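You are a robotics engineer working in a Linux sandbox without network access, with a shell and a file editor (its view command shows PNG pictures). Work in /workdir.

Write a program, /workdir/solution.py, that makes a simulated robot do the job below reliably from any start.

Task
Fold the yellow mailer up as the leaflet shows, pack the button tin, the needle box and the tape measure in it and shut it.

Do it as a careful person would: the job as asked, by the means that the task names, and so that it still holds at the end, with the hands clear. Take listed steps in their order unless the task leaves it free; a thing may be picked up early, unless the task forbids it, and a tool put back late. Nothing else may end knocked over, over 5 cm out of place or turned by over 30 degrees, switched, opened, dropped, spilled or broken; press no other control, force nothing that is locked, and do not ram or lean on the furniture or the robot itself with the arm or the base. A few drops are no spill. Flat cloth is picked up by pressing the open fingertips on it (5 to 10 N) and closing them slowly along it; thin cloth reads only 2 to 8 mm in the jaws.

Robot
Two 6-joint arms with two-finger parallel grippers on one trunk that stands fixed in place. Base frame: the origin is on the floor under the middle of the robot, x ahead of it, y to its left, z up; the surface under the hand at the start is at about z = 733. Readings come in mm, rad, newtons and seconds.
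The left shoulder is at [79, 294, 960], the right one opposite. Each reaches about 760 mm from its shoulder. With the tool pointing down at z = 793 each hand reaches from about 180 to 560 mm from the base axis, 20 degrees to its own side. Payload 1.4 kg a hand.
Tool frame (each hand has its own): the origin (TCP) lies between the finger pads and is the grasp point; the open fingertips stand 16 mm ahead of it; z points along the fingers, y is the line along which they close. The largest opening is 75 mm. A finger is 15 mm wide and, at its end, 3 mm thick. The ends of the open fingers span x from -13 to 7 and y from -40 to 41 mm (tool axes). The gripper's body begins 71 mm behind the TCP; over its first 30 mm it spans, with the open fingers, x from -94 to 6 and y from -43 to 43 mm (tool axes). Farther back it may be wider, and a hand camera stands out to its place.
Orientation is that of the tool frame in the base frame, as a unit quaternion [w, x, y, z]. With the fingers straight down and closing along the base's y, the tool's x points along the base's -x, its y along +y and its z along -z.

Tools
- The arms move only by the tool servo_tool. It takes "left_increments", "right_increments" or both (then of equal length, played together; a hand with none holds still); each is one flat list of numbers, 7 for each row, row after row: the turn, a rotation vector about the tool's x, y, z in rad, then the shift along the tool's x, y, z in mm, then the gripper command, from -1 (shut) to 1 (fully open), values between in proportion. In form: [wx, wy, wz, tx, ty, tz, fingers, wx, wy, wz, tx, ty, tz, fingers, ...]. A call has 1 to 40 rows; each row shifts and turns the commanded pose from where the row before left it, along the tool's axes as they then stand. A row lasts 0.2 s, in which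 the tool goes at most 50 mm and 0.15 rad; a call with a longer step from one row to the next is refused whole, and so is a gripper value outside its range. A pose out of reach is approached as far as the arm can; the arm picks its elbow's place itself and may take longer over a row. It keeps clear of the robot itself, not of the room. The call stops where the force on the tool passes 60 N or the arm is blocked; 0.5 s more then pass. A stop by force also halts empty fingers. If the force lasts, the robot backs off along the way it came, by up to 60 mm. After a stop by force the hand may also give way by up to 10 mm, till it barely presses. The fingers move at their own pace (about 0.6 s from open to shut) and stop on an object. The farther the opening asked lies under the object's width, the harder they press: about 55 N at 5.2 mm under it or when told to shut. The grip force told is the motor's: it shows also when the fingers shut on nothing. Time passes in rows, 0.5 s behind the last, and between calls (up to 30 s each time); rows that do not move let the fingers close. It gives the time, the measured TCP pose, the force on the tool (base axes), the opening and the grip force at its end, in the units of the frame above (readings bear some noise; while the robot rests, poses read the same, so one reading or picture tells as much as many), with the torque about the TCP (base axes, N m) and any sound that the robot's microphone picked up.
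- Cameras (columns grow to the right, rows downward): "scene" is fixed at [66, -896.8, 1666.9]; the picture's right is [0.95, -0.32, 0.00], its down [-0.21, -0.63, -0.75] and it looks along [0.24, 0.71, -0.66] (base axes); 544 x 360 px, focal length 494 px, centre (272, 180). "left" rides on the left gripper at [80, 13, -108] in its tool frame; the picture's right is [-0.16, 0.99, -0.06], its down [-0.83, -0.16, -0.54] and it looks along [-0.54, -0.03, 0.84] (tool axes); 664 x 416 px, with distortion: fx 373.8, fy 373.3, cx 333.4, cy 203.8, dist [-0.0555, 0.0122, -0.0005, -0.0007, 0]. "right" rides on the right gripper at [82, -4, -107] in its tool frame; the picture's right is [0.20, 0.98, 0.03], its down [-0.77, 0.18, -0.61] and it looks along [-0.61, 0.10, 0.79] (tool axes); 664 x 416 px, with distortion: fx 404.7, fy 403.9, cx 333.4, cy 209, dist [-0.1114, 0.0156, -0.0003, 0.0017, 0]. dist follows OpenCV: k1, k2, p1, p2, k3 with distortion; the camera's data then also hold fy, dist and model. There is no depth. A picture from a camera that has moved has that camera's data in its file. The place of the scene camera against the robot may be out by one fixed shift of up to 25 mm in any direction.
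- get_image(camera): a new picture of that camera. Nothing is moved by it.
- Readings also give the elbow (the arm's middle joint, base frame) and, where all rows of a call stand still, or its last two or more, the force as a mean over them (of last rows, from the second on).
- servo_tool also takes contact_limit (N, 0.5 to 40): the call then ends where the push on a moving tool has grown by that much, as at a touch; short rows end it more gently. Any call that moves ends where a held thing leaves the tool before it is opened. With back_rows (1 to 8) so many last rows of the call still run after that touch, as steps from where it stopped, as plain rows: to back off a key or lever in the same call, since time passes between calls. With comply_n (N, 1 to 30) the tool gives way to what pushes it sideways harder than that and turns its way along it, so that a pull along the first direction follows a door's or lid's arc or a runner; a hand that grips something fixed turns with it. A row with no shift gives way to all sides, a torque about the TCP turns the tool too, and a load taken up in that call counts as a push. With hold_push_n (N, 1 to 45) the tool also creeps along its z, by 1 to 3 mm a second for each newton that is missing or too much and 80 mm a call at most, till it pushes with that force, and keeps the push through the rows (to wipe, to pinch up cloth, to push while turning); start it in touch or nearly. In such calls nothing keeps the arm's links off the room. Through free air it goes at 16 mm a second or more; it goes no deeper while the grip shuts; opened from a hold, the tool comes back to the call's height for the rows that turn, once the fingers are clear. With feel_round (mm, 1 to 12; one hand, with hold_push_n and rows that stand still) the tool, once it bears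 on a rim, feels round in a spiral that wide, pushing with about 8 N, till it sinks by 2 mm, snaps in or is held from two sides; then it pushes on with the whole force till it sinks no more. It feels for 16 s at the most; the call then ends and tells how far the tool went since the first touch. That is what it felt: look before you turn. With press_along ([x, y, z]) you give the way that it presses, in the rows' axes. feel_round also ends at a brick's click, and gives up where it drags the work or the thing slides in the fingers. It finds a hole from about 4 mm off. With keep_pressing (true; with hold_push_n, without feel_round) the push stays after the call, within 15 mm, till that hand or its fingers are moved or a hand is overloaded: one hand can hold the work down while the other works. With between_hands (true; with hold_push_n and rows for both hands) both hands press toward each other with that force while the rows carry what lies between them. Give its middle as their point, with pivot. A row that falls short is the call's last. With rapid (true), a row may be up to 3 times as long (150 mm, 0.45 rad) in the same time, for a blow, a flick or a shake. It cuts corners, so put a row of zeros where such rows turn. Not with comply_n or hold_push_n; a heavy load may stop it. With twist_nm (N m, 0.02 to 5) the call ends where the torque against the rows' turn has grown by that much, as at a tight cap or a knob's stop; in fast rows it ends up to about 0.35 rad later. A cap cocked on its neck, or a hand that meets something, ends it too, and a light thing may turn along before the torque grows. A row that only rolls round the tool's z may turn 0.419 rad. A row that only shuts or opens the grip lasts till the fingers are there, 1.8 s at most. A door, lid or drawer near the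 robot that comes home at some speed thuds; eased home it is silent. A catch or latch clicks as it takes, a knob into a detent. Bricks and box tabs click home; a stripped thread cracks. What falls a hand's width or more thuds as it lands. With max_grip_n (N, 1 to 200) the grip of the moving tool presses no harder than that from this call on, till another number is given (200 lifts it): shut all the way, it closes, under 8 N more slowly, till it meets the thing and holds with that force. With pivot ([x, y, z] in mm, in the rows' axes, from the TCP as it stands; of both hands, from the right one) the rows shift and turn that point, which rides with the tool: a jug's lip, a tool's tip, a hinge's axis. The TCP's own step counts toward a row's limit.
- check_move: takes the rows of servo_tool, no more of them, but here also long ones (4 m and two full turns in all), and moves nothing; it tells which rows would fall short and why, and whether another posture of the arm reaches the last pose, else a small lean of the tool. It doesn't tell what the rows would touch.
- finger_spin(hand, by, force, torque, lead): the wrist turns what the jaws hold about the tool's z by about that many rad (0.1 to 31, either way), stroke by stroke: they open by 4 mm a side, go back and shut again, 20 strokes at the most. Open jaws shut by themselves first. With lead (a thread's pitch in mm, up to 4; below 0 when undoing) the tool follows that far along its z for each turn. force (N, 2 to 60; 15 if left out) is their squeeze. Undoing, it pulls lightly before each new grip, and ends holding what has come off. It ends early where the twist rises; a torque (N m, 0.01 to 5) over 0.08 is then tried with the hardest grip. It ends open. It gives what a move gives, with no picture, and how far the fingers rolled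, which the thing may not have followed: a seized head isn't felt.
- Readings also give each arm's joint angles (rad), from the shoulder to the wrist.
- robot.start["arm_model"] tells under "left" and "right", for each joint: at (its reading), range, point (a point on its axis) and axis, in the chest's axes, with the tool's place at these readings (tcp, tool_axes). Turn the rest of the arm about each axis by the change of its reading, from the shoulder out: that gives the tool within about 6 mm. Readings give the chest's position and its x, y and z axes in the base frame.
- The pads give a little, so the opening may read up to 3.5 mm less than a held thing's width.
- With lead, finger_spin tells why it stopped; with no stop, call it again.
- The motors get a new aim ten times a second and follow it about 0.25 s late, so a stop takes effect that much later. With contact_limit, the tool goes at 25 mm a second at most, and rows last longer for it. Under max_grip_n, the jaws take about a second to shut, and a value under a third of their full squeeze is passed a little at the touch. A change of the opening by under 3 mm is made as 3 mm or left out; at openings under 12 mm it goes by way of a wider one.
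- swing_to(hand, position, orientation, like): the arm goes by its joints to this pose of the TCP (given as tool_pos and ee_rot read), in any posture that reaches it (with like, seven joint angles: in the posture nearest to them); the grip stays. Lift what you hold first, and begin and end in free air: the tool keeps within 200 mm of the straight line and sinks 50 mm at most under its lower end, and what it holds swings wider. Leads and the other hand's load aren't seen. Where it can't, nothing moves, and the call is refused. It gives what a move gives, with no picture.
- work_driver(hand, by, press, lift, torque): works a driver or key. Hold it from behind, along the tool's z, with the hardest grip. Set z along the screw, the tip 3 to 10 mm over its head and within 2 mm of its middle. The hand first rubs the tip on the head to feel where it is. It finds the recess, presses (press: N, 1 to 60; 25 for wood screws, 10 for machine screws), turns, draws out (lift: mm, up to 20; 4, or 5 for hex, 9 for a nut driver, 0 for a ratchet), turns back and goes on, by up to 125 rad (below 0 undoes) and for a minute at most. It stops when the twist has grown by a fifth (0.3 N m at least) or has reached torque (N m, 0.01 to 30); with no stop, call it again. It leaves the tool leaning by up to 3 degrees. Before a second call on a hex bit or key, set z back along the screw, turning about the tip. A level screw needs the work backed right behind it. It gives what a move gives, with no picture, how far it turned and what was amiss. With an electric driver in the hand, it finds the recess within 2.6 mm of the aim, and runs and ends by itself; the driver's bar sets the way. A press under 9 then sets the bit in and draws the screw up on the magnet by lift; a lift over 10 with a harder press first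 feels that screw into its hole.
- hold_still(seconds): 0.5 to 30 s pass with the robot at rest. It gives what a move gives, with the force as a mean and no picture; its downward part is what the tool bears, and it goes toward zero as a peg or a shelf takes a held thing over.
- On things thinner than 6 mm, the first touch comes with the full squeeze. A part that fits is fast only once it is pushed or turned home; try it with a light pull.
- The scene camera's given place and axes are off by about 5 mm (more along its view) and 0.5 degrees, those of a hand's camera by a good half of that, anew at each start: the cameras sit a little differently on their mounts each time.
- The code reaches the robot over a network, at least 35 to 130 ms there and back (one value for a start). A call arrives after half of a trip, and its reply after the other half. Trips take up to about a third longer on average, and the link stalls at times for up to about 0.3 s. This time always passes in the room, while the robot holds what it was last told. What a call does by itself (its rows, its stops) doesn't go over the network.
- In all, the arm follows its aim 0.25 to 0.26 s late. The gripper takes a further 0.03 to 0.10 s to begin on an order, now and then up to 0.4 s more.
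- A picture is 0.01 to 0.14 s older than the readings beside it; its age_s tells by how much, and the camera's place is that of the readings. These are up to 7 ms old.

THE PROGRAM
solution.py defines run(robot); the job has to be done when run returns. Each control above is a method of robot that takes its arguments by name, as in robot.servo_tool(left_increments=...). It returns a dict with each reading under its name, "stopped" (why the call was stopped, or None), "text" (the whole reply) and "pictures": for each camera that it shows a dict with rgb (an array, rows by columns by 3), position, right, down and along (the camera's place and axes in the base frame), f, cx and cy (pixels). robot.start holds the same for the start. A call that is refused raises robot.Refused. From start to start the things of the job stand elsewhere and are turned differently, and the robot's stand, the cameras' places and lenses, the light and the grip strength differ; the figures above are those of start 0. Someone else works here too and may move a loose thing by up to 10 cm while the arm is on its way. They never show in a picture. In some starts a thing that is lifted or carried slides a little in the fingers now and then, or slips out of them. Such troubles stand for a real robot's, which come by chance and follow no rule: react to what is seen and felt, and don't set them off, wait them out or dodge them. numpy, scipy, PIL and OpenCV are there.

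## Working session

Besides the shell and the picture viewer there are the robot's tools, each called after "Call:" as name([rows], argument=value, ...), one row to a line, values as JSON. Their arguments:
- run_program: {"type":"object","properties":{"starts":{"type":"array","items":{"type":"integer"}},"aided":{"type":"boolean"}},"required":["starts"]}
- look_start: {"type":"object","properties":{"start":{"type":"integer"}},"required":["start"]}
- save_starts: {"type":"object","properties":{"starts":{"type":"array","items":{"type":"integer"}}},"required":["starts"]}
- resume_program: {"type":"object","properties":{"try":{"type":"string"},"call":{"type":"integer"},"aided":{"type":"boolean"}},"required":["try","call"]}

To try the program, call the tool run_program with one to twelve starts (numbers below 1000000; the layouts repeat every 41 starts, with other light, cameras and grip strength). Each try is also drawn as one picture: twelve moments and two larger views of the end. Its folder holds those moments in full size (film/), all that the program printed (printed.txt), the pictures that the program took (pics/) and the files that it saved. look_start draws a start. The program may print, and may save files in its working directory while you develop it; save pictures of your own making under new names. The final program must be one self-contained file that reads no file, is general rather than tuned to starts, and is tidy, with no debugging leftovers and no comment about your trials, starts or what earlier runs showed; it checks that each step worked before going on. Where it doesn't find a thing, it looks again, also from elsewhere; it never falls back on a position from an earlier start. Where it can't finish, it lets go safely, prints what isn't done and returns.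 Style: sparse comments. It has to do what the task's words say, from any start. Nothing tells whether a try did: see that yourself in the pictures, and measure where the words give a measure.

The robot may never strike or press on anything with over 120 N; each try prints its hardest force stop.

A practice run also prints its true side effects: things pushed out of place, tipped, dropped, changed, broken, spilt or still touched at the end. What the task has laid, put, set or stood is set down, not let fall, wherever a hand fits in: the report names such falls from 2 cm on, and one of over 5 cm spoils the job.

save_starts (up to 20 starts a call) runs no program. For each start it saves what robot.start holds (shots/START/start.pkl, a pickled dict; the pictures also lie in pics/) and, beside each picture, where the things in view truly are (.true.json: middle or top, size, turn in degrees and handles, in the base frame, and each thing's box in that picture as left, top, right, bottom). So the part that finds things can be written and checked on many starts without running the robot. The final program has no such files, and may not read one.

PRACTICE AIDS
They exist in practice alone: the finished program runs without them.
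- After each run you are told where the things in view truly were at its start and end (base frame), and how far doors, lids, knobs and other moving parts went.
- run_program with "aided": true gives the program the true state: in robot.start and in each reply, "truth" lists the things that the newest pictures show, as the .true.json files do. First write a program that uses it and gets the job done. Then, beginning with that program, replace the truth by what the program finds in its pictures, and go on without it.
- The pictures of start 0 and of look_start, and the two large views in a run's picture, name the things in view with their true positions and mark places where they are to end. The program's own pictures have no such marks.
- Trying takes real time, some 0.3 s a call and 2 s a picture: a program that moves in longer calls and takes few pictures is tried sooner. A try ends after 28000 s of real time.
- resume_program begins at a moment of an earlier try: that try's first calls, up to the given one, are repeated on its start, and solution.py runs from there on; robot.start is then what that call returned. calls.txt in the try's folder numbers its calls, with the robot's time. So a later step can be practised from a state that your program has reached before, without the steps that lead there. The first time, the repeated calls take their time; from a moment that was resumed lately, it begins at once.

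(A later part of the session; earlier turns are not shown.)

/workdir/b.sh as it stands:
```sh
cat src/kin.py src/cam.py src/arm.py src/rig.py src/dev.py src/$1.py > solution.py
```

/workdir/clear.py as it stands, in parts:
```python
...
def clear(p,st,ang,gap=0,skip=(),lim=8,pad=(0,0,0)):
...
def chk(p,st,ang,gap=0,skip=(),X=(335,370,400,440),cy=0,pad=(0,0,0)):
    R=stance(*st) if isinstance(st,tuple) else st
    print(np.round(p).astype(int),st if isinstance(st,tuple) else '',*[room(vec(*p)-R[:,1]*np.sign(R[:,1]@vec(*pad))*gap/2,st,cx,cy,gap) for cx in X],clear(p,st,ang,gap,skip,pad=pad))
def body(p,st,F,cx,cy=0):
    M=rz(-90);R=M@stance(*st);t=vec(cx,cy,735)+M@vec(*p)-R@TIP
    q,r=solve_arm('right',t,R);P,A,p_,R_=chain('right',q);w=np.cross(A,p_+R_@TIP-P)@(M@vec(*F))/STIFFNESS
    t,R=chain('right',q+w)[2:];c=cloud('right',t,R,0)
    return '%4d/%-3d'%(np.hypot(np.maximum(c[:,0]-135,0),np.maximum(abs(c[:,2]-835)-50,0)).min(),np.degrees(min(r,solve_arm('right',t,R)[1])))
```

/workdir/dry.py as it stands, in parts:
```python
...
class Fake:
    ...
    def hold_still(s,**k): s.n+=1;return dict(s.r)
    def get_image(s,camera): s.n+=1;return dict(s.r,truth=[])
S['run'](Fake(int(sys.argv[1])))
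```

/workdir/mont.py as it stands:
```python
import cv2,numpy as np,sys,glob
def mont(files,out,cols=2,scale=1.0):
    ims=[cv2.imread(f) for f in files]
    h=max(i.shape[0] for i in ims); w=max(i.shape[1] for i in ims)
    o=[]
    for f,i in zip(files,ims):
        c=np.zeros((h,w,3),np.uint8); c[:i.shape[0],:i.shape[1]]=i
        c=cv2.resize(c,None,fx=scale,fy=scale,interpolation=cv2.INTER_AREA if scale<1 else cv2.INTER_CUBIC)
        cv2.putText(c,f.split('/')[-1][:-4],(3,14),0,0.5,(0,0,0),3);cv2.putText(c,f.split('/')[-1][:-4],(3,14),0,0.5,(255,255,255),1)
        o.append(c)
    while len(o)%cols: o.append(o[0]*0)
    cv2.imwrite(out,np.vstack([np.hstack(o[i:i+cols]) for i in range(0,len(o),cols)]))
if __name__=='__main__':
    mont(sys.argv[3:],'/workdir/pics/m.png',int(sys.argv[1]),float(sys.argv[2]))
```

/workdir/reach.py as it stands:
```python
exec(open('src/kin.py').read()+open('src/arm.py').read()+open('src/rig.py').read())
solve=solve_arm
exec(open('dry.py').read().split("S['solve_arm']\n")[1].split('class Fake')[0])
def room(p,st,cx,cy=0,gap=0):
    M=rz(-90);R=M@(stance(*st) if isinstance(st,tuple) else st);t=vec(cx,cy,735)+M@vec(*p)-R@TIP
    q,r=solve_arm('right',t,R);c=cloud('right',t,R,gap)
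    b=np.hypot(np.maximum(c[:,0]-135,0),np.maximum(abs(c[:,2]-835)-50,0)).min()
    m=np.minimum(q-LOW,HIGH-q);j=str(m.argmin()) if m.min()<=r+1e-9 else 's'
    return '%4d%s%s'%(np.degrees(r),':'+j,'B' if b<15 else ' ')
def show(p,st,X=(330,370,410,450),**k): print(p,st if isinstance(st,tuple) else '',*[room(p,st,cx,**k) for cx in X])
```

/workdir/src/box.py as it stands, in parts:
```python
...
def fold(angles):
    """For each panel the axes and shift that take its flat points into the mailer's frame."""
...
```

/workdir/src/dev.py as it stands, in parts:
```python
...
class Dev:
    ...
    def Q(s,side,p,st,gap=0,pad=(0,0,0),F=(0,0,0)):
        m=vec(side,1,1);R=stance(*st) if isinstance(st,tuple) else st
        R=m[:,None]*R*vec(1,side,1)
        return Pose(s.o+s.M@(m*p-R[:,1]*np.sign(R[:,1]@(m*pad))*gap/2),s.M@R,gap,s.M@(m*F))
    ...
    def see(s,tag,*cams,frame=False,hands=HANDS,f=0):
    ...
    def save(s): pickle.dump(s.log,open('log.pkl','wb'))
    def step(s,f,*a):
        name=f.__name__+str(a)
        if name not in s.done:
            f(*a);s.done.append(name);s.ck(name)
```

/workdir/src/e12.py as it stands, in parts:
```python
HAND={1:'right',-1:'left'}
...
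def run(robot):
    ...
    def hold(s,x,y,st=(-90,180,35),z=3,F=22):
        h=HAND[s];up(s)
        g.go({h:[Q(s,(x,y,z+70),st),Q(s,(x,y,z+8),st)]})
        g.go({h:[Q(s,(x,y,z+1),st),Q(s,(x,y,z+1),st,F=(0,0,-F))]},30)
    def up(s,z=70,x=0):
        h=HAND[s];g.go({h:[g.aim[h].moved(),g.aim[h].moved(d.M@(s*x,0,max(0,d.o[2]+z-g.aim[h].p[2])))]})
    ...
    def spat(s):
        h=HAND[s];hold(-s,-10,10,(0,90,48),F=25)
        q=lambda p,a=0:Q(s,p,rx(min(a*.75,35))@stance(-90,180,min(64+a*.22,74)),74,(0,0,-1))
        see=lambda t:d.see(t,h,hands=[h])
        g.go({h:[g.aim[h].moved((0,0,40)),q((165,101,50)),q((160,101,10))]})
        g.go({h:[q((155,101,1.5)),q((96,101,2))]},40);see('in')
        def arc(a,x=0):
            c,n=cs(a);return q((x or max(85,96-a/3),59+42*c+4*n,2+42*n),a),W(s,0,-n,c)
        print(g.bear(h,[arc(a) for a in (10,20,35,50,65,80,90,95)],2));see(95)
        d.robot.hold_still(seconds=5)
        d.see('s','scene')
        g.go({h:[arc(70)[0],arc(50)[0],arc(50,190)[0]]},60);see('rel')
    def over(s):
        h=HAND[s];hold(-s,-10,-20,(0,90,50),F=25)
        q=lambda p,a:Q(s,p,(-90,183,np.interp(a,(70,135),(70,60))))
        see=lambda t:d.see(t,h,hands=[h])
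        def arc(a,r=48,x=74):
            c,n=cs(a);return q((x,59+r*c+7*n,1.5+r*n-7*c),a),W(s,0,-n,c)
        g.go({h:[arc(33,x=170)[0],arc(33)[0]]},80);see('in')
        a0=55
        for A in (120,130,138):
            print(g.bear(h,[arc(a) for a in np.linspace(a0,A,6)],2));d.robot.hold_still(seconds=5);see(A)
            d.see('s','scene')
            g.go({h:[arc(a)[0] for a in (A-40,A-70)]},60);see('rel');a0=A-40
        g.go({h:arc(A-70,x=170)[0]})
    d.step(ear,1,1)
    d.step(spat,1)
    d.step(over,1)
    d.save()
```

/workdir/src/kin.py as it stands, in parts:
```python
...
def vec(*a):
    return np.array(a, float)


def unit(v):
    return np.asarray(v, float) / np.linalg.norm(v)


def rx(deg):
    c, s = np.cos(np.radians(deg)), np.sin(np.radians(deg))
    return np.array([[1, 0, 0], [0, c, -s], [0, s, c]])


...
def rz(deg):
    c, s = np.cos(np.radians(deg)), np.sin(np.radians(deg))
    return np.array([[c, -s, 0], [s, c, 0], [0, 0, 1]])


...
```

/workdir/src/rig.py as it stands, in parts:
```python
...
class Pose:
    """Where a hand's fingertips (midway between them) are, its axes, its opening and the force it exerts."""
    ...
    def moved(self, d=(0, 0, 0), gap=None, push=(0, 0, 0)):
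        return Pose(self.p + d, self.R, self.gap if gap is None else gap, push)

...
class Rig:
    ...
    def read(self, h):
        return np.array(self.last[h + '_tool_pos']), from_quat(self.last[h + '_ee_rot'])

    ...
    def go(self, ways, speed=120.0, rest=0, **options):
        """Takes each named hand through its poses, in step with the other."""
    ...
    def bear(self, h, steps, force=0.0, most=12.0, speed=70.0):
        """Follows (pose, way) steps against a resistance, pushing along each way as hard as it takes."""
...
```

```bash
cd /workdir && python3 - <<'EOF'
s=open('src/e12.py').read()
s=s.replace("hold(-s,-10,10,(0,90,48),F=25)","hold(-s,-10,35,(0,95,30),F=20)").replace("hold(-s,-10,-20,(0,90,50),F=25)","hold(-s,-10,-20,(0,90,50),F=20)")
s=s.replace("    d.step(ear,1,1)","""    def drag(x,y):
        up(1);up(-1);st=(-90,90,15)
        both=lambda z,F=(0,0,0):{HAND[s]:Q(s,(75,-20,z),st).moved(push=F) for s in HAND}
        g.go(both(70));g.go(both(8));g.go(both(2,(0,0,-4)),30)
        v=vec(x,y,d.o[2])-d.o;d.o=d.o+v;d.M=rz(-90)
        g.go(both(2,vec(0,0,-4)+2*unit(v)),50,rest=2);g.go(both(2));g.go(both(70));d.see('drag','left','right',frame=True,hands=[])
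    d.step(ear,1,1)""").replace("    d.step(over,1)","    d.step(drag,400,-30)\n    d.step(over,1)")
open('src/e12.py','w').write(s)
s=open('dry.py').read()
s=s.replace("S['run'](Fake","S['FLEX'][:]=0\nS['run'](Fake")
open('dry.py','w').write(s)
EOF
sh b.sh e12; python3 dry.py 37; python3 -c "
import pickle;L=pickle.load(open('runs/029_start37/log.pkl','rb'));print(L[2]['truth'][:3])"
```

```text
pry; rel; in; (0.0, -0.5)
95; s; rel; drag;    ! 32 {'hands': 1.19}
   ! 33 {'hands': 6.27}
[{'name': 'yellow mailer', 'centre': [350.0, -86.0, 741.0], 'size': [196.0, 118.0, 3.0], 'yaw': -92.0, 'tilt': 0, 'foot_top_z': [739.0, 742.0]}, {'name': 'button tin', 'centre': [355.0, 258.0, 751.0], 'size': [48.0, 48.0, 24.0], 'yaw': 73.0, 'tilt': 0, 'foot_top_z': [739.0, 764.0]}, {'name': 'yellow mailer inside', 'top': [354.0, -86.0, 742.0], 'size': [152.0, 91.0], 'yaw': -92.0}]Traceback (most recent call last):
  File "/workdir/dry.py", line 43, in <module>
    S['run'](Fake(int(sys.argv[1])))
    ~~~~~~~~^^^^^^^^^^^^^^^^^^^^^^^^
  File "solution.py", line 395, in run
    d.step(over,1)
    ~~~~~~^^^^^^^^
  File "solution.py", line 338, in step
    f(*a);s.done.append(name);s.ck(name)
    ~^^^^
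  File "solution.py", line 379, in over
    g.go({h:[arc(33,x=170)[0],arc(33)[0]]},80);see('in')
    ~~~~^^^^^^^^^^^^^^^^^^^^^^^^^^^^^^^^^^^^^^
  File "solution.py", line 257, in go
    self.play({h: p[1:] + p[-1:] * rest for h, p in paths.items()}, **options)
    ~~~~~~~~~^^^^^^^^^^^^^^^^^^^^^^^^^^^^^^^^^^^^^^^^^^^^^^^^^^^^^^^^^^^^^^^^^
  File "solution.py", line 234, in play
    rows = {h + '_increments': [float(x) for pose in path[k:k + 40] for x in self.row(h, pose)]
                                                                             ~~~~~~~~^^^^^^^^^
  File "solution.py", line 220, in row
    raise Trouble('the %s hand cannot reach %s' % (h, pose.p.round()))
<run_path>.Trouble: the right hand cannot reach [ 503. -200.  761.]
```

Call:
run_program(starts=[37], aided=true)

```text
start 37: the program crashed; ended at 70 s after 47 calls; force stops 0; side effects: none; picture: runs/031_start37/film.png
truly, at the start (base frame, mm): yellow mailer middle [350.0, -85.0, 741.0], turned -92.0 degrees; button tin middle [355.0, 258.0, 751.0], turned 73.0 degrees; yellow mailer inside top [354.0, -86.0, 742.0], turned -92.0 degrees; needle box middle [380.0, -393.0, 750.0], turned -5.0 degrees; tape measure middle [513.0, 229.0, 748.0], turned -30.0 degrees; yellow mailer left front ear middle [268.0, 38.0, 741.0], turned to -0.0 degrees (shut 90.0, open 0.0); yellow mailer left wall top middle [355.0, 71.0, 741.0], turned to 0.0 degrees (shut 90.0, open 0.0); yellow mailer left outer wall middle [354.0, 41.0, 741.0], turned to -0.0 degrees (shut 90.0, open 0.0); yellow mailer left inner wall middle [356.0, 102.0, 741.0], turned to 0.0 degrees (shut 90.0, open 0.0); yellow mailer right front ear middle [261.0, -203.0, 741.0], turned to -0.0 degrees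 (shut 90.0, open 0.0); yellow mailer right outer wall middle [346.0, -211.0, 741.0], turned to -0.0 degrees (shut 90.0, open 0.0); yellow mailer front wall middle [264.0, -83.0, 741.0], turned to 0.0 degrees (shut 90.0, open 0.0); yellow mailer right wall top middle [345.0, -242.0, 741.0], turned to 0.0 degrees (shut 90.0, open 0.0); yellow mailer right inner wall middle [344.0, -272.0, 741.0], turned to 0.0 degrees (shut 90.0, open 0.0); yellow mailer left back ear middle [439.0, 33.0, 741.0], turned to 0.0 degrees (shut 90.0, open 0.0); yellow mailer right back ear middle [431.0, -209.0, 741.0], turned to 0.0 degrees (shut 90.0, open 0.0)
truly, at the end (base frame, mm): yellow mailer middle [393.0, -31.0, 741.0], turned -92.0 degrees; button tin middle [355.0, 258.0, 751.0], turned 73.0 degrees; yellow mailer inside top [397.0, -31.0, 742.0], turned -92.0 degrees; tape measure middle [513.0, 229.0, 748.0], turned -30.0 degrees; yellow mailer right outer wall middle [389.0, -157.0, 741.0], turned to 0.0 degrees (shut 90.0, open 0.0); yellow mailer left outer wall middle [398.0, 95.0, 741.0], turned to 0.0 degrees (shut 90.0, open 0.0); yellow mailer right back ear middle [470.0, -143.0, 766.0], turned to 55.2 degrees (shut 90.0, open 0.0); yellow mailer right wall top middle [387.0, -187.0, 741.0], turned to 0.0 degrees (shut 90.0, open 0.0); yellow mailer left front ear middle [313.0, 94.0, 741.0], turned to 0.0 degrees (shut 90.0, open 0.0); yellow mailer right front ear middle [304.0, -148.0, 741.0], turned to 0.0 degrees (shut 90.0, open 0.0); yellow mailer left wall top middle [400.0, 126.0, 741.0], turned to -0.0 degrees (shut 90.0, open 0.0); yellow mailer front wall middle [307.0, -27.0, 741.0], turned to 0.1 degrees (shut 90.0, open 0.0); yellow mailer right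 inner wall middle [386.0, -218.0, 741.0], turned to 0.0 degrees (shut 90.0, open 0.0); yellow mailer left back ear middle [483.0, 87.0, 745.0], turned to 0.0 degrees (shut 90.0, open 0.0); yellow mailer left inner wall middle [401.0, 156.0, 741.0], turned to -0.0 degrees (shut 90.0, open 0.0); yellow mailer back wall middle [480.0, -34.0, 746.0], turned to 10.1 degrees (shut 90.0, open 0.0)
truly, parts that move: yellow mailer left front ear turns from 90 (shut) to 0 (open) degrees: -0 at the start, -0 to -0 on the way, 0 at the end; yellow mailer left wall top turns from 90 (shut) to 0 (open) degrees: 0 at the start, 0 to 0 on the way, -0 at the end; yellow mailer left outer wall turns from 90 (shut) to 0 (open) degrees: -0 at the start, -0 to 0.1 on the way, 0 at the end; yellow mailer left inner wall turns from 90 (shut) to 0 (open) degrees: 0 at the start, 0 to 0 on the way, -0 at the end; yellow mailer right front ear turns from 90 (shut) to 0 (open) degrees: -0 at the start, -0 to -0 on the way, 0 at the end; yellow mailer right outer wall turns from 90 (shut) to 0 (open) degrees: -0 at the start, -0 to -0 on the way, 0 at the end; yellow mailer front wall turns from 90 (shut) to 0 (open) degrees: 0 at the start, 0 to 0.1 on the way, 0.1 at the end; yellow mailer right wall top turns from 90 (shut) to 0 (open) degrees: 0 at the start, 0 to 0 on the way, 0 at the end
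pry | RbE=25 | box (0,0,2) -92 0 | r e(-1,-3,-2) F(4,-1,0) g60
rel | RbE=7 | box (0,0,2) -92 0 |
CK ear(1, 1) 10
in | RbE=23 | box (0,0,2) -92 0 | r e(5,2,2) F(0,-4,1) g74
(0.8, -1.0)
95 | b=10 RbE=99 | box (-8,-6,2) -94 0 | r e(-2,-2,7) F(0,1,-1) g74
s | b=10 RbE=99 | box (-8,-6,2) -94 0 | l e(-4,-8,0) F(1,-1,20) g0 r e(-2,-2,7) F(0,1,-1) g74
rel | b=8 RbE=56 | box (-8,-6,2) -94 0 | r e(1,2,-1) F(-2,-2,1) g74
CK spat(1,) 34
drag | b=10 RbE=55 | box (1,-7,2) -92 0 |
CK drag(400, -30) 45
['left hand out of reach, approached as far as the arm can: row 1 (row 1: the arm would meet the other arm; short by 4.0 mm and 0.052 rad)']
Traceback (most recent call last):
  File "solution.py", line 395, in run
    d.step(over,1)
    ~~~~~~^^^^^^^^
  File "solution.py", line 338, in step
    f(*a);s.done.append(name);s.ck(name)
    ~^^^^
  File "solution.py", line 374, in over
    h=HAND[s];hold(-s,-10,-20,(0,90,50),F=20)
              ~~~~^^^^^^^^^^^^^^^^^^^^^^^^^^^
  File "solution.py", line 346, in hold
    g.go({h:[Q(s,(x,y,z+70),st),Q(s,(x,y,z+8),st)]})
    ~~~~^^^^^^^^^^^^^^^^^^^^^^^^^^^^^^^^^^^^^^^^^^^^
  File "solution.py", line 257, in go
    self.play({h: p[1:] + p[-1:] * rest for h, p in paths.items()}, **options)
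    ~~~~~~~~~^^^^^^^^^^^^^^^^^^^^^^^^^^^^^^^^^^^^^^^^^^^^^^^^^^^^^^^^^^^^^^^^^
  File "solution.py", line 244, in play
    raise Trouble(str(notes))
<run_path>.Trouble: ['left hand out of reach, approached as far as the arm can: row 1 (row 1: the arm would meet the other arm; short by 4.0 mm and 0.052 rad)']
```

```bash
cd /workdir && python3 mont.py 3 1 $(ls runs/031_start37/pics/*.png | sed -n 6,8p)
```

```text
(no output)
```

View /workdir/pics/m.png

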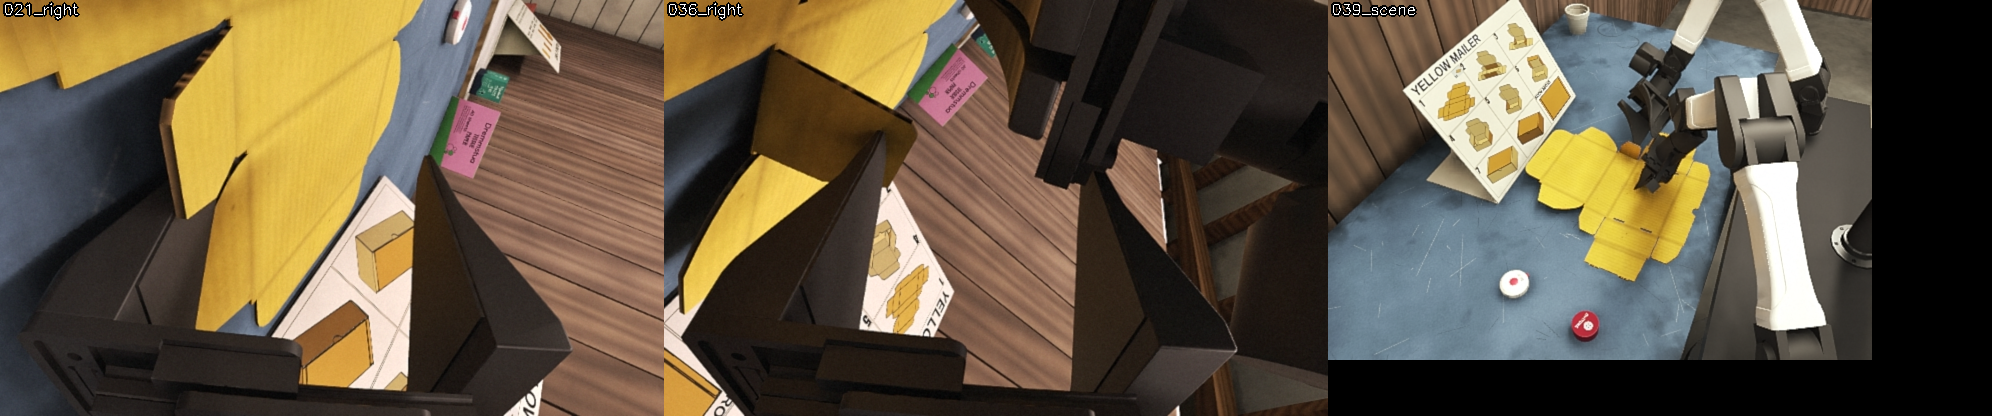

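```bash
cd /workdir
echo 'cat src/kin.py src/cam.py src/arm.py src/box.py src/rig.py src/dev.py src/$1.py > solution.py' > b.sh
cat > src/e13.py <<'EOF'
HAND={1:'right',-1:'left'}
def cs(a): return np.cos(np.radians(a)),np.sin(np.radians(a))
def run(robot):
    d=Dev(robot);g=d.rig;Q=d.Q
    W=lambda s,*v:d.M@(vec(s,1,1)*v)
    A=lambda k,dflt=0:d.T.get('yellow mailer '+k,{}).get('now',dflt)
    def wait(t): g.last=d.robot.hold_still(seconds=t)
    def hold(s,x,y,st=(-90,180,35),z=3,F=20):
        h=HAND[s];up(s)
        g.go({h:[Q(s,(x,y,z+70),st),Q(s,(x,y,z+8),st)]})
        g.go({h:[Q(s,(x,y,z+1),st),Q(s,(x,y,z+1),st,F=(0,0,-F))]},30)
    def up(s,z=70,x=0):
        h=HAND[s];g.go({h:[g.aim[h].moved(),g.aim[h].moved(d.M@(s*x,0,max(0,d.o[2]+z-g.aim[h].p[2])))]})
    def park(s): up(s,100);g.go({HAND[s]:Q(s,(170,-20,150),(-90,180,15),74)})
    def about(p,c,R,F=(0,0,0)):
        c=d.o+d.M@c;R=d.M@R@d.M.T
        return Pose(c+R@(p.p-c),R@p.R,p.gap,d.M@vec(*F))
    def pry(s,hinge,edge,y,top,N=6):
        h=HAND[s];q=lambda p,F=(0,0,0):Q(s,p,(-90,180,7),60,(1,0,0),F);L=edge-hinge
        g.go({h:[q((edge+10,y,70)),q((edge+5,y,8))]})
        g.go({h:[q((edge+4,y,0),(0,0,-2)),q((edge,y,0),(-2,0,-4)),q((edge,y,0),(-N,0,-4))]},25)
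        def arc(a,r,F=0,T=0):
            c,n=cs(a);return q((hinge+r*c,y,1+r*n),(-F*c-T*n,0,-F*n+T*c))
        g.go({h:[arc(a,L,N,min(a,25)/25) for a in np.linspace(0,top,5)]},50,rest=1);d.see('pry',h,hands=[h])
    def ear(s):
        park(s);hold(-s,30,81);h=HAND[s]
        pry(s,95,149,81,30)
        def arc(a,r=36,T=0):
            c,n=cs(a);return Q(s,(95+r*c+1.5*n,81,1.5+r*n-1.5*c),(-90,180,7),45,(1,0,0),(-T*n,0,T*c))
        g.go({h:[Q(s,(130,81,28),(-90,180,7),60,(1,0,0),(-2,0,0))]+[arc(a,T=2.2) for a in (70,90,110,125,140)]},50);wait(6);d.see('over',h,hands=[h])
        g.go({h:[arc(110),arc(80),arc(80).moved((0,0,50))]},70);d.see('rel',h,hands=[])
    def take(s,a,tilt=-8):
        h=HAND[s];c,n=cs(a);r,t=19,24+a/9
        p=Q(s,(95,59+r*c-t*n,1.5+r*n+t*c),(-90,90,tilt),30)
        g.go({h:[p.moved(W(s,0,-a/3,60)),p]});g.go({h:p.moved(gap=0)},rest=3)
        return p.moved(gap=0)
    def drop(s):
        h=HAND[s];p=g.aim[h].moved(gap=30);g.go({h:[p,p,p.moved(-50*p.R[:,2])]})
    def back(s):
        park(s);hold(-s,10,0,(-90,135,35));h=HAND[s]
        for a,b in((0,55),(23,80),(42,90)):
            p=take(s,a);d.see('took',h,hands=[h])
            g.go({h:[about(p,vec(0,59,1.5),rx(t),rx(a+t)@vec(0,-.8,.5)*min(t/5,4)) for t in np.linspace(0,b-a,8)]},60);wait(5);d.see(b,h,'scene',hands=[h])
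            g.go({h:[about(p,vec(0,59,1.5),rx(b-a-t)) for t in (15,33)]},60);drop(s);d.see('rel',h,'scene',hands=[])
    def drag(x,y):
        up(1);up(-1);st=(-90,90,15)
        both=lambda z,F=(0,0,0):{HAND[s]:Q(s,(135,-20,z),st).moved(push=F) for s in HAND}
        g.go(both(80));g.go(both(8));g.go(both(2,(0,0,-4)),30)
        v=vec(x,y,d.o[2])-d.o;d.o=d.o+v;d.M=rz(-90)
        g.go(both(2,vec(0,0,-4)+2*unit(v)),50,rest=2);g.go(both(2));g.go(both(90));d.see('drag','left','right',frame=True,hands=[])
    def start(s):
        park(s);hold(-s,10,-88,(-90,150,35));h=HAND[s]
        p=take(s,A('back wall',52),0)
        g.go({h:[about(p,vec(0,-59,1.5),rx(t),rx(t)@vec(0,-.4,.9)*min(t/8,2.3)) for t in np.linspace(0,50,8)]},70);wait(5);d.see('tilt',h,'scene')
        g.go({h:[about(p,vec(0,-59,1.5),rx(t)) for t in (35,20)]},60)
        up(-s);g.go({h:p},60);drop(s);d.see('rel',h,'scene',hands=[])
    d.step(ear,1)
    d.step(ear,-1)
    d.step(back,-1)
    d.step(drag,430,0)
    #d.step(start,-1)
    d.save()
EOF
sh b.sh e13; python3 dry.py 37
cat > t13.py <<'EOF'
exec(open('clear.py').read())
E={'right back ear':90,'left back ear':90}
chk((10,0,3),(-90,135,35),{'back':92,**E},0,['base'])
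for a,b,tilt in((0,55,-8),(23,80,-8),(42,90,-8),(42,90,0),(53,92,0),(53,92,8)):
    c,n=cs(a);r,t=19,24+a/9
    chk((95,59+r*c-t*n,1.5+r*n+t*c),(-90,90,tilt),{'back':a,**E},30,['right back ear'])
    c,n=cs(b)
    chk((95,59+r*c-t*n,1.5+r*n+t*c),(-90,90,tilt+b-a),{'back':b,**E},3,['right back ear'])
EOF
python3 t13.py
```

```text
pry; over; rel; pry; over; rel;    ! 27 {'right body': 4.1}
[10  0  3] (-90, 135, 35)   41:2    48:2    55:2    64:2  {'lid/fin': -4, 'lid/body': 1, 'right wing/body': 0}
[95 78 26] (-90, 90, -8)   25:3    13:s    -2:s   -23:s  {}
[95 50 31] (-90, 90, 47)   35:2    42:2    48:2    56:2  {'right back ear/fin': 0}
[95 66 33] (-90, 90, -8)   27:3    19:3     3:s   -17:s  {}
[95 36 25] (-90, 90, 49)   32:2    37:2    43:2    51:2  {'right back ear/fin': 0}
[95 54 36] (-90, 90, -8)   29:3    21:3     9:s   -11:s  {'lid/fin': -2, 'right wing/fin': -2}
[95 30 20] (-90, 90, 40)   37:2    44:2    50:2    58:2  {'lid/fin': -2, 'right back ear/fin': 0, 'right wing/fin': -2}
[95 54 36] (-90, 90, 0)   40:3    35:3    27:s     6:s  {}
[95 30 20] (-90, 90, 48)   31:2    37:2    43:2    51:2  {'right back ear/fin': 0}
[95 47 35] (-90, 90, 0)   41:3    36:3    30:3    10:s  {'lid/fin': -5, 'lid/body': 6, 'right wing/fin': -6, 'right wing/body': 6}
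[95 28 19] (-90, 90, 39)   38:2    44:2    50:2    59:2  {'lid/fin': -6, 'lid/body': 6, 'right back ear/fin': 0, 'right wing/fin': -6, 'right wing/body': 6}
[95 47 35] (-90, 90, 8)   52:3    48:3    44:3    29:s  {}
[95 28 19] (-90, 90, 47)   32:2    37:2    43:2    51:2  {'right back ear/fin': 0}Traceback (most recent call last):
  File "/workdir/dry.py", line 43, in <module>
    S['run'](Fake(int(sys.argv[1])))
    ~~~~~~~~^^^^^^^^^^^^^^^^^^^^^^^^
  File "solution.py", line 441, in run
    d.step(back,-1)
    ~~~~~~^^^^^^^^^
  File "solution.py", line 382, in step
    f(*a);s.done.append(name);s.ck(name)
    ~^^^^
  File "solution.py", line 424, in back
    p=take(s,a);d.see('took',h,hands=[h])
  File "solution.py", line 417, in take
    g.go({h:[p.moved(W(s,0,-a/3,60)),p]});g.go({h:p.moved(gap=0)},rest=3)
    ~~~~^^^^^^^^^^^^^^^^^^^^^^^^^^^^^^^^^
  File "solution.py", line 301, in go
    self.play({h: p[1:] + p[-1:] * rest for h, p in paths.items()}, **options)
    ~~~~~~~~~^^^^^^^^^^^^^^^^^^^^^^^^^^^^^^^^^^^^^^^^^^^^^^^^^^^^^^^^^^^^^^^^^
  File "solution.py", line 278, in play
    rows = {h + '_increments': [float(x) for pose in path[k:k + 40] for x in self.row(h, pose)]
                                                                             ~~~~~~~~^^^^^^^^^
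  File "solution.py", line 264, in row
    raise Trouble('the %s hand cannot reach %s' % (h, pose.p.round()))
<run_path>.Trouble: the left hand cannot reach [431.   7. 824.]
```

```bash
cd /workdir && cat > t13.py <<'EOF'
exec(open('clear.py').read())
E={'right back ear':90,'left back ear':90}
for p,st in [((10,-5,3),(-90,135,35)),((10,-15,3),(-90,150,35)),((20,0,3),(-60,150,35)),((20,10,3),(-45,150,35)),((20,20,3),(-30,160,35)),((20,20,3),(-10,170,35)),((20,10,3),(0,180,35))]:
    print(p,st,*[body(p,st,(0,0,-20),cx) for cx in (335,350,375,400,430)],clear(p,st,{'back':88,**E},0,['base']))
EOF
python3 t13.py
```

```text
(10, -5, 3) (-90, 135, 35)    0/36     7/39    29/44    52/50    80/57  {'lid/fin': 5}
(10, -15, 3) (-90, 150, 35)    3/37    17/40    41/46    64/51    92/59  {'lid/fin': 3, 'right wing/body': 7}
(20, 0, 3) (-60, 150, 35)   24/40    37/43    60/49    84/55   112/62  {'lid/fin': -4, 'lid/body': -6, 'right wing/body': 7}
(20, 10, 3) (-45, 150, 35)   45/42    58/45    81/51   104/56   132/64  {'lid/fin': -3, 'lid/body': -7}
(20, 20, 3) (-30, 160, 35)   84/46    98/50   121/56   144/62   172/66  {'lid/fin': -5, 'lid/body': -13, 'lid/wrist': 4}
(20, 20, 3) (-10, 170, 35)  119/49   133/52   157/58   180/62   209/61  {'lid/body': -4}
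(20, 10, 3) (0, 180, 35)  123/50   137/54   161/59   185/58   214/57  {'lid/body': 7, 'right wing/body': 8}
```

```bash
cd /workdir && python3 - <<'EOF'
s=open('src/e13.py').read()
s=s.replace("hold(-s,10,0,(-90,135,35))","hold(-s,15,8,(0,175,33))").replace("((0,55),(23,80),(42,90))","((0,50),(20,70),(36,86))").replace("tilt=-8","tilt=3")
s=s.replace("    d.step(ear,1)\n","    d.step(drag,360,0)\n    d.step(ear,1)\n").replace("hold(-s,10,-88,(-90,150,35))","hold(-s,10,-90,(0,170,33))").replace("#d.step(start","d.step(start").replace("p=take(s,A('back wall',52),0)","p=take(s,A('back wall',50),5)")
s=s.replace("g.go(both(80));g.go(both(8))","g.go(both(90));g.go(both(8))").replace("v=vec(x,y,d.o[2])-d.o;d.o=d.o+v;","v=vec(x,y,d.o[2])-d.o;d.o=d.o+v+5*unit(v);")
open('src/e13.py','w').write(s)
EOF
sh b.sh e13; python3 dry.py 37
```

```text
drag; pry; over; rel; pry; over; rel; took; 50; rel; took; 70; rel; took; 86; rel;    ! 54 {'hands': 19.56}
   ! 55 {'hands': 19.56}
drag; tilt; rel; 
```

Call:
run_program(starts=[37], aided=true)

```text
start 37: the program ran to its end; ended at 177 s after 109 calls; force stops 0; side effects: none; picture: runs/032_start37/film.png
truly, at the start (base frame, mm): yellow mailer middle [350.0, -85.0, 741.0], turned -92.0 degrees; button tin middle [355.0, 258.0, 751.0], turned 73.0 degrees; yellow mailer inside top [354.0, -86.0, 742.0], turned -92.0 degrees; needle box middle [380.0, -393.0, 750.0], turned -5.0 degrees; tape measure middle [513.0, 229.0, 748.0], turned -30.0 degrees; yellow mailer left front ear middle [268.0, 38.0, 741.0], turned to -0.0 degrees (shut 90.0, open 0.0); yellow mailer left wall top middle [355.0, 71.0, 741.0], turned to 0.0 degrees (shut 90.0, open 0.0); yellow mailer left outer wall middle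 [354.0, 41.0, 741.0], turned to -0.0 degrees (shut 90.0, open 0.0); yellow mailer left inner wall middle [356.0, 102.0, 741.0], turned to 0.0 degrees (shut 90.0, open 0.0); yellow mailer right front ear middle [261.0, -203.0, 741.0], turned to -0.0 degrees (shut 90.0, open 0.0); yellow mailer right outer wall middle [346.0, -211.0, 741.0], turned to -0.0 degrees (shut 90.0, open 0.0); yellow mailer front wall middle [264.0, -83.0, 741.0], turned to 0.0 degrees (shut 90.0, open 0.0); yellow mailer right wall top middle [345.0, -242.0, 741.0], turned to 0.0 degrees (shut 90.0, open 0.0); yellow mailer right inner wall middle [344.0, -272.0, 741.0], turned to 0.0 degrees (shut 90.0, open 0.0); yellow mailer left back ear middle [439.0, 33.0, 741.0], turned to 0.0 degrees (shut 90.0, open 0.0); yellow mailer right back ear middle [431.0, -209.0, 741.0], turned to 0.0 degrees (shut 90.0, open 0.0)
truly, at the end (base frame, mm): yellow mailer middle [437.0, 3.0, 741.0], turned -89.0 degrees; button tin middle [355.0, 258.0, 751.0], turned 73.0 degrees; yellow mailer inside top [441.0, 3.0, 742.0], turned -89.0 degrees; tape measure middle [513.0, 229.0, 748.0], turned -30.0 degrees; yellow mailer left back ear middle [497.0, 100.0, 778.0], turned to 87.7 degrees (shut 90.0, open 0.0); yellow mailer front wall middle [352.0, 1.0, 750.0], turned to 20.8 degrees (shut 90.0, open 0.0); yellow mailer left lid wing middle [581.0, 113.0, 813.0], turned to 0.0 degrees (shut 90.0, open 0.0); yellow mailer left outer wall middle [434.0, 129.0, 741.0], turned to 0.7 degrees (shut 90.0, open 0.0); yellow mailer left wall top middle [433.0, 160.0, 742.0], turned to 0.3 degrees (shut 90.0, open 0.0); yellow mailer back wall middle [517.0, 5.0, 759.0], turned to 39.8 degrees (shut 90.0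, open 0.0); yellow mailer lid middle [583.0, 6.0, 812.0], turned to -0.8 degrees (shut 90.0, open 0.0); yellow mailer left inner wall middle [432.0, 190.0, 742.0], turned to -0.0 degrees (shut 90.0, open 0.0); yellow mailer left front ear middle [350.0, 122.0, 750.0], turned to 0.0 degrees (shut 90.0, open 0.0); yellow mailer right outer wall middle [440.0, -123.0, 741.0], turned to 0.8 degrees (shut 90.0, open 0.0); yellow mailer right back ear middle [502.0, -93.0, 778.0], turned to 85.1 degrees (shut 90.0, open 0.0); yellow mailer tuck flap middle [646.0, 8.0, 863.0], turned to -0.2 degrees (shut 90.0, open 0.0)
truly, parts that move: yellow mailer left front ear turns from 90 (shut) to 0 (open) degrees: -0 at the start, -0 to -0 on the way, 0 at the end; yellow mailer left wall top turns from 90 (shut) to 0 (open) degrees: 0 at the start, 0 to 0.3 on the way, 0.3 at the end; yellow mailer left outer wall turns from 90 (shut) to 0 (open) degrees: -0 at the start, -0 to 1.2 on the way, 0.7 at the end; yellow mailer left inner wall turns from 90 (shut) to 0 (open) degrees: 0 at the start, 0 to 0 on the way, -0 at the end; yellow mailer right front ear turns from 90 (shut) to 0 (open) degrees: -0 at the start, -0 to -0 on the way, 0 at the end; yellow mailer right outer wall turns from 90 (shut) to 0 (open) degrees: -0 at the start, -0 to 1.3 on the way, 0.8 at the end; yellow mailer front wall turns from 90 (shut) to 0 (open) degrees: 0 at the start, 0 to 51.3 on the way, 20.8 at the end; yellow mailer right wall top turns from 90 (shut) to 0 (open) degrees: 0 at the start, 0 to 0.2 on the way, 0.2 at the end
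drag |  | box (8,4,2) -90 0 |
CK drag(360, 0) 11
pry | RbE=26 | box (0,0,2) -90 0 | r e(1,-2,-3) F(4,1,0) g59
over | RbE=151 | box (0,-1,2) -90 0 | r e(-10,-2,-3) F(-1,1,0) g45
rel | RbE=89 | box (0,-1,2) -90 0 |
CK ear(1,) 26
pry | LbE=27 RbE=86 | box (1,-1,2) -90 0 | l e(0,-2,-3) F(-4,0,0) g61
over | LbE=149 RbE=86 | box (1,-1,2) -90 0 | l e(9,-3,-3) F(-1,-1,1) g46
rel | LbE=88 RbE=86 | box (1,-1,2) -90 0 |
CK ear(-1,) 41
took | LbE=89 RbE=85 | box (0,0,2) -90 0 | l e(1,-2,-1) F(1,0,0) g2
50 | b=50 LbE=89 lid=-2 RbE=85 | box (0,0,2) -90 0 | l e(2,-2,-3) F(1,1,2) g2
rel | b=17 LbE=88 lid=-2 RbE=85 | box (0,0,2) -90 0 |
took | b=17 LbE=89 lid=-2 RbE=85 | box (0,0,2) -90 0 | l e(-1,-3,-3) F(0,-2,0) g2
70 | b=67 LbE=88 lid=-2 RbE=85 | box (0,-2,2) -89 0 | l e(1,-4,-4) F(1,2,3) g2
rel | b=33 LbE=88 lid=-2 RbE=85 | box (0,-2,2) -89 0 |
took | b=33 LbE=90 lid=-2 RbE=85 | box (0,-2,2) -89 0 | l e(-2,-2,-1) F(-2,-1,0) g2
86 | b=83 LbE=88 lid=-2 RbE=85 | box (0,-2,2) -89 0 | l e(2,-4,-1) F(0,1,5) g2
rel | b=42 LbE=88 lid=-2 RbE=85 | box (0,-2,2) -89 0 |
CK back(-1,) 80
drag | LbE=88 RbE=85 | box (-2,-1,2) -89 0 |
CK drag(430, 0) 91
tilt | b=37 f=51 LbE=90 lid=-1 RbE=85 | box (0,-21,49) -89 52 | l e(1,-1,-1) F(3,3,-2) g2 r e(2,-2,2) F(1,-1,24) g0
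rel | b=40 f=21 LbE=88 Lout=1 lid=-1 RbE=85 Rout=1 | box (-1,3,2) -89 0 |
CK start(-1,) 109
```

```bash
cd /workdir
python3 - <<'EOF'
s=open('src/e13.py').read()
s=s.replace("    d.step(drag,360,0)\n","""    def front(s):
        park(s);hold(-s,25,20,(0,180,33));h=HAND[s]
        def arc(a,r=44):
            c,n=cs(a);return Q(s,(35,-59-r*c-4*n,1.5+r*n-4*c),(0,90,np.interp(a,(60,130),(50,25)))),W(s,0,n,c)
        p=arc(10,62)[0]
        g.go({h:[p.moved((0,0,90)),p,arc(9)[0]]});d.see('in',h,hands=[h])
        a0=20
        for a in (125,135):
            print(g.bear(h,[arc(t) for t in np.linspace(a0,a,8)],2));wait(6);d.see(a,h,'scene')
            g.go({h:[arc(t)[0] for t in (a-30,a-55,a-75)]},60);d.see('rel',h,hands=[]);a0=a-40
    def sweep(s):
        park(s);hold(-s,25,20,(0,180,33));h=HAND[s]
        def arc(a,r=27,T=0):
            c,n=cs(a);return Q(s,(95+r*c+7*n,-62+r*n-7*c,36),(max(-150,a-185),0,0),0,F=(-T*n,T*c,0))
        p=arc(-25)
        g.go({h:[p.moved((0,0,60)),p]})
        g.go({h:[arc(a,T=min(a/20,2)) for a in np.linspace(0,140,8)]},60);wait(6);d.see('over',h,hands=[h])
        g.go({h:[arc(110),arc(70),arc(70).moved((0,0,50))]},70);d.see('rel',h,hands=[])
    def chainpt(o,t,r,off):
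        F=fold({'right outer':o,'right top':t/2,'right inner':t/2});R,p=F['right inner']
        return R@vec(160.1+r,0,-off)+p,R[:,2]
    def side(s):
        park(s);hold(-s,-30,0,(0,180,25));h=HAND[s]
        pry(s,153,211.7,0,45)
        g.go({h:[g.aim[h].moved(),g.aim[h].moved(W(s,35,0,0)),g.aim[h].moved(W(s,35,0,40))]},50);d.see('rel',h,hands=[])
        q=lambda p,t=55,F=(0,0,0):Q(s,p,(-90,180,t),0,F=F)
        g.go({h:[q((235,0,60)),q((230,0,8)),q((222,0,3)),q((195,0,3))]},80);d.see('in',h,hands=[h])
        def arc(o,t,T=0):
            p,n=chainpt(o,t,25,4);return q(p,np.interp(o,(30,90),(55,35)),T*n)
        g.go({h:[arc(o,t,T) for o,t,T in ((5,10,.5),(20,15,1),(45,20,1.5),(70,20,1.7),(85,25,2))]},60);wait(5);d.see('up',h,'scene')
        g.go({h:[arc(o,t) for o,t in ((60,20),(40,15))]},60);d.see('rel',h,'scene',hands=[])
        g.go({h:g.aim[h].moved(W(s,50,0,30))})
    d.step(drag,360,0)
""").replace("    d.save()","""    d.see('f',frame=True)
    d.step(front,1)
    d.step(sweep,1)
    d.step(sweep,-1)
    d.step(side,1)
    d.save()""").replace("Q(s,(x,y,z+70),st),Q","Q(s,(x,y,z+90),st),Q").replace("h=HAND[s];up(s)\n","h=HAND[s];up(s,100)\n")
open('src/e13.py','w').write(s)
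EOF
sh b.sh e13; python3 dry.py 37
```

```text
drag; pry; over; rel; pry; over; rel; took; 50; rel; took; 70; rel; took; 86; rel;    ! 54 {'hands': 19.56}
   ! 55 {'hands': 19.56}
drag; tilt; rel; f;    ! 80 {'right body': 0.0}
in;    ! 81 {'right body': 15.5}
   ! 87 {'hands': 18.69}
   ! 88 {'hands': 12.7}
   ! 89 {'hands': 12.7}
   ! 90 {'hands': 12.7}
   ! 91 {'hands': 12.7}
   ! 92 {'hands': 12.7}
(0.0, -1.4)
125;    ! 94 {'hands': 21.04}
rel;    ! 97 {'hands': 22.68}
   ! 98 {'hands': 19.82}
   ! 99 {'hands': 17.93}
   ! 100 {'hands': 15.93}
   ! 101 {'hands': 10.67}
   ! 102 {'hands': 6.42}
   ! 103 {'hands': 6.42}
   ! 104 {'hands': 6.42}
   ! 105 {'hands': 6.42}
   ! 106 {'hands': 6.42}
(0.0, -1.6)
135;    ! 108 {'hands': 18.38}
rel; over; rel; over; rel; pry; rel; in; up; rel; 
```

Call:
resume_program(try="032_start37", call=109, aided=true)

```text
start 37: the program crashed; ended at 194 s after 7 calls; force stops 0; side effects: mk box is still touched; picture: runs/033_start37/film.png
truly, at the start (base frame, mm): yellow mailer middle [350.0, -85.0, 741.0], turned -92.0 degrees; button tin middle [355.0, 258.0, 751.0], turned 73.0 degrees; yellow mailer inside top [354.0, -86.0, 742.0], turned -92.0 degrees; needle box middle [380.0, -393.0, 750.0], turned -5.0 degrees; tape measure middle [513.0, 229.0, 748.0], turned -30.0 degrees; yellow mailer left front ear middle [268.0, 38.0, 741.0], turned to -0.0 degrees (shut 90.0, open 0.0); yellow mailer left wall top middle [355.0, 71.0, 741.0], turned to 0.0 degrees (shut 90.0, open 0.0); yellow mailer left outer wall middle [354.0, 41.0, 741.0], turned to -0.0 degrees (shut 90.0, open 0.0); yellow mailer left inner wall middle [356.0, 102.0, 741.0], turned to 0.0 degrees (shut 90.0, open 0.0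); yellow mailer right front ear middle [261.0, -203.0, 741.0], turned to -0.0 degrees (shut 90.0, open 0.0); yellow mailer right outer wall middle [346.0, -211.0, 741.0], turned to -0.0 degrees (shut 90.0, open 0.0); yellow mailer front wall middle [264.0, -83.0, 741.0], turned to 0.0 degrees (shut 90.0, open 0.0); yellow mailer right wall top middle [345.0, -242.0, 741.0], turned to 0.0 degrees (shut 90.0, open 0.0); yellow mailer right inner wall middle [344.0, -272.0, 741.0], turned to 0.0 degrees (shut 90.0, open 0.0); yellow mailer left back ear middle [439.0, 33.0, 741.0], turned to 0.0 degrees (shut 90.0, open 0.0); yellow mailer right back ear middle [431.0, -209.0, 741.0], turned to 0.0 degrees (shut 90.0, open 0.0)
truly, at the end (base frame, mm): yellow mailer middle [437.0, 3.0, 741.0], turned -89.0 degrees; button tin middle [355.0, 258.0, 751.0], turned 73.0 degrees; yellow mailer inside top [441.0, 3.0, 742.0], turned -89.0 degrees; needle box middle [380.0, -393.0, 750.0], turned -5.0 degrees; tape measure middle [513.0, 229.0, 748.0], turned -30.0 degrees; yellow mailer front wall middle [353.0, 1.0, 750.0], turned to 20.8 degrees (shut 90.0, open 0.0); yellow mailer back wall middle [517.0, 5.0, 759.0], turned to 39.8 degrees (shut 90.0, open 0.0); yellow mailer left back ear middle [497.0, 100.0, 778.0], turned to 87.6 degrees (shut 90.0, open 0.0); yellow mailer left outer wall middle [434.0, 129.0, 741.0], turned to 0.7 degrees (shut 90.0, open 0.0); yellow mailer right front ear middle [356.0, -120.0, 750.0], turned to 0.0 degrees (shut 90.0, open 0.0); yellow mailer left wall top middle [433.0, 160.0, 742.0], turned to 0.3 degrees (shut 90.0, open 0.0); yellow mailer left front ear middle [351.0, 122.0, 750.0], turned to 0.0 degrees (shut 90.0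, open 0.0); yellow mailer right back ear middle [502.0, -93.0, 778.0], turned to 85.1 degrees (shut 90.0, open 0.0); yellow mailer lid middle [583.0, 6.0, 812.0], turned to -0.8 degrees (shut 90.0, open 0.0); yellow mailer left inner wall middle [433.0, 190.0, 742.0], turned to -0.0 degrees (shut 90.0, open 0.0); yellow mailer left lid wing middle [581.0, 113.0, 813.0], turned to 0.0 degrees (shut 90.0, open 0.0)
truly, parts that move: yellow mailer left front ear turns from 90 (shut) to 0 (open) degrees: -0 at the start, -0 to -0 on the way, 0 at the end; yellow mailer left wall top turns from 90 (shut) to 0 (open) degrees: 0 at the start, 0 to 0.3 on the way, 0.3 at the end; yellow mailer left outer wall turns from 90 (shut) to 0 (open) degrees: -0 at the start, -0 to 1.2 on the way, 0.7 at the end; yellow mailer left inner wall turns from 90 (shut) to 0 (open) degrees: 0 at the start, 0 to 0 on the way, -0 at the end; yellow mailer right front ear turns from 90 (shut) to 0 (open) degrees: -0 at the start, -0 to -0 on the way, 0 at the end; yellow mailer right outer wall turns from 90 (shut) to 0 (open) degrees: -0 at the start, -0 to 1.3 on the way, 0.8 at the end; yellow mailer front wall turns from 90 (shut) to 0 (open) degrees: 0 at the start, 0 to 51.3 on the way, 20.8 at the end; yellow mailer right wall top turns from 90 (shut) to 0 (open) degrees: 0 at the start, 0 to 0.2 on the way, 0.2 at the end
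f | b=40 f=21 LbE=88 Lout=1 lid=-1 Rout=1 | box (-1,3,2) -89 0 | l e(1,1,0) F(1,-1,-1) g30 r e(0,1,2) F(0,0,-1) g0
["right hand out of reach, approached as far as the arm can: row 19 (row 19: the arm would meet the robot's body; short by 21.0 mm and 0.017 rad)"]
Traceback (most recent call last):
  File "solution.py", line 478, in run
    d.step(front,1)
    ~~~~~~^^^^^^^^^
  File "solution.py", line 382, in step
    f(*a);s.done.append(name);s.ck(name)
    ~^^^^
  File "solution.py", line 444, in front
    g.go({h:[p.moved((0,0,90)),p,arc(9)[0]]});d.see('in',h,hands=[h])
    ~~~~^^^^^^^^^^^^^^^^^^^^^^^^^^^^^^^^^^^^^
  File "solution.py", line 301, in go
    self.play({h: p[1:] + p[-1:] * rest for h, p in paths.items()}, **options)
    ~~~~~~~~~^^^^^^^^^^^^^^^^^^^^^^^^^^^^^^^^^^^^^^^^^^^^^^^^^^^^^^^^^^^^^^^^^
  File "solution.py", line 288, in play
    raise Trouble(str(notes))
<run_path>.Trouble: ["right hand out of reach, approached as far as the arm can: row 19 (row 19: the arm would meet the robot's body; short by 21.0 mm and 0.017 rad)"]
```

```bash
cd /workdir && python3 - <<'EOF'
s=open('src/e13.py').read()
s=s.replace("(35,-59-r*c-4*n,1.5+r*n-4*c),(0,90,np.interp(a,(60,130),(50,25)))","(40,-59-r*c-4*n,1.5+r*n-4*c),(0,90,37)").replace("p=arc(10,62)[0]","p=arc(8,57)[0]").replace("arc(9)[0]]);d.see('in'","arc(9,48)[0]]);d.see('in'")
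s=s.replace("hold(-s,25,20,(0,180,33));h=HAND[s]\n        def arc(a,r=44)","hold(-s,25,25,(0,180,33));h=HAND[s]\n        def arc(a,r=44)")
open('src/e13.py','w').write(s)
EOF
sh b.sh e13; python3 dry.py 37 | tail -n +3
```

```text
drag; tilt; rel; f; in;    ! 87 {'hands': 23.51}
   ! 88 {'hands': 15.5}
   ! 89 {'hands': 15.5}
   ! 90 {'hands': 15.5}
   ! 91 {'hands': 15.5}
   ! 92 {'hands': 15.5}
(0.0, -2.2)
125; rel;    ! 99 {'hands': 21.83}
   ! 100 {'hands': 17.75}
   ! 101 {'hands': 14.15}
   ! 102 {'hands': 11.63}
   ! 103 {'hands': 11.63}
   ! 104 {'hands': 11.63}
   ! 105 {'hands': 11.63}
   ! 106 {'hands': 11.63}
(0.0, -2.2)
135;    ! 108 {'hands': 22.25}
rel; over; rel; over; rel; pry; rel; in; up; rel; 
```

```bash
cd /workdir && sed -i 's/hold(-s,25,25,(0,180,33))/hold(-s,40,25,(0,180,33))/' src/e13.py && sh b.sh e13; python3 dry.py 37 | tail -n +3
```

```text
drag; tilt; rel; f; in;    ! 88 {'hands': 18.17}
   ! 89 {'hands': 18.17}
   ! 90 {'hands': 18.17}
   ! 91 {'hands': 18.17}
   ! 92 {'hands': 18.17}
(0.0, -2.2)
125; rel;    ! 100 {'hands': 20.74}
   ! 101 {'hands': 16.53}
   ! 102 {'hands': 12.95}
   ! 103 {'hands': 12.95}
   ! 104 {'hands': 12.95}
   ! 105 {'hands': 12.95}
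   ! 106 {'hands': 12.95}
(0.0, -2.2)
135; rel; over; rel; over; rel; pry; rel; in; up; rel; 
```

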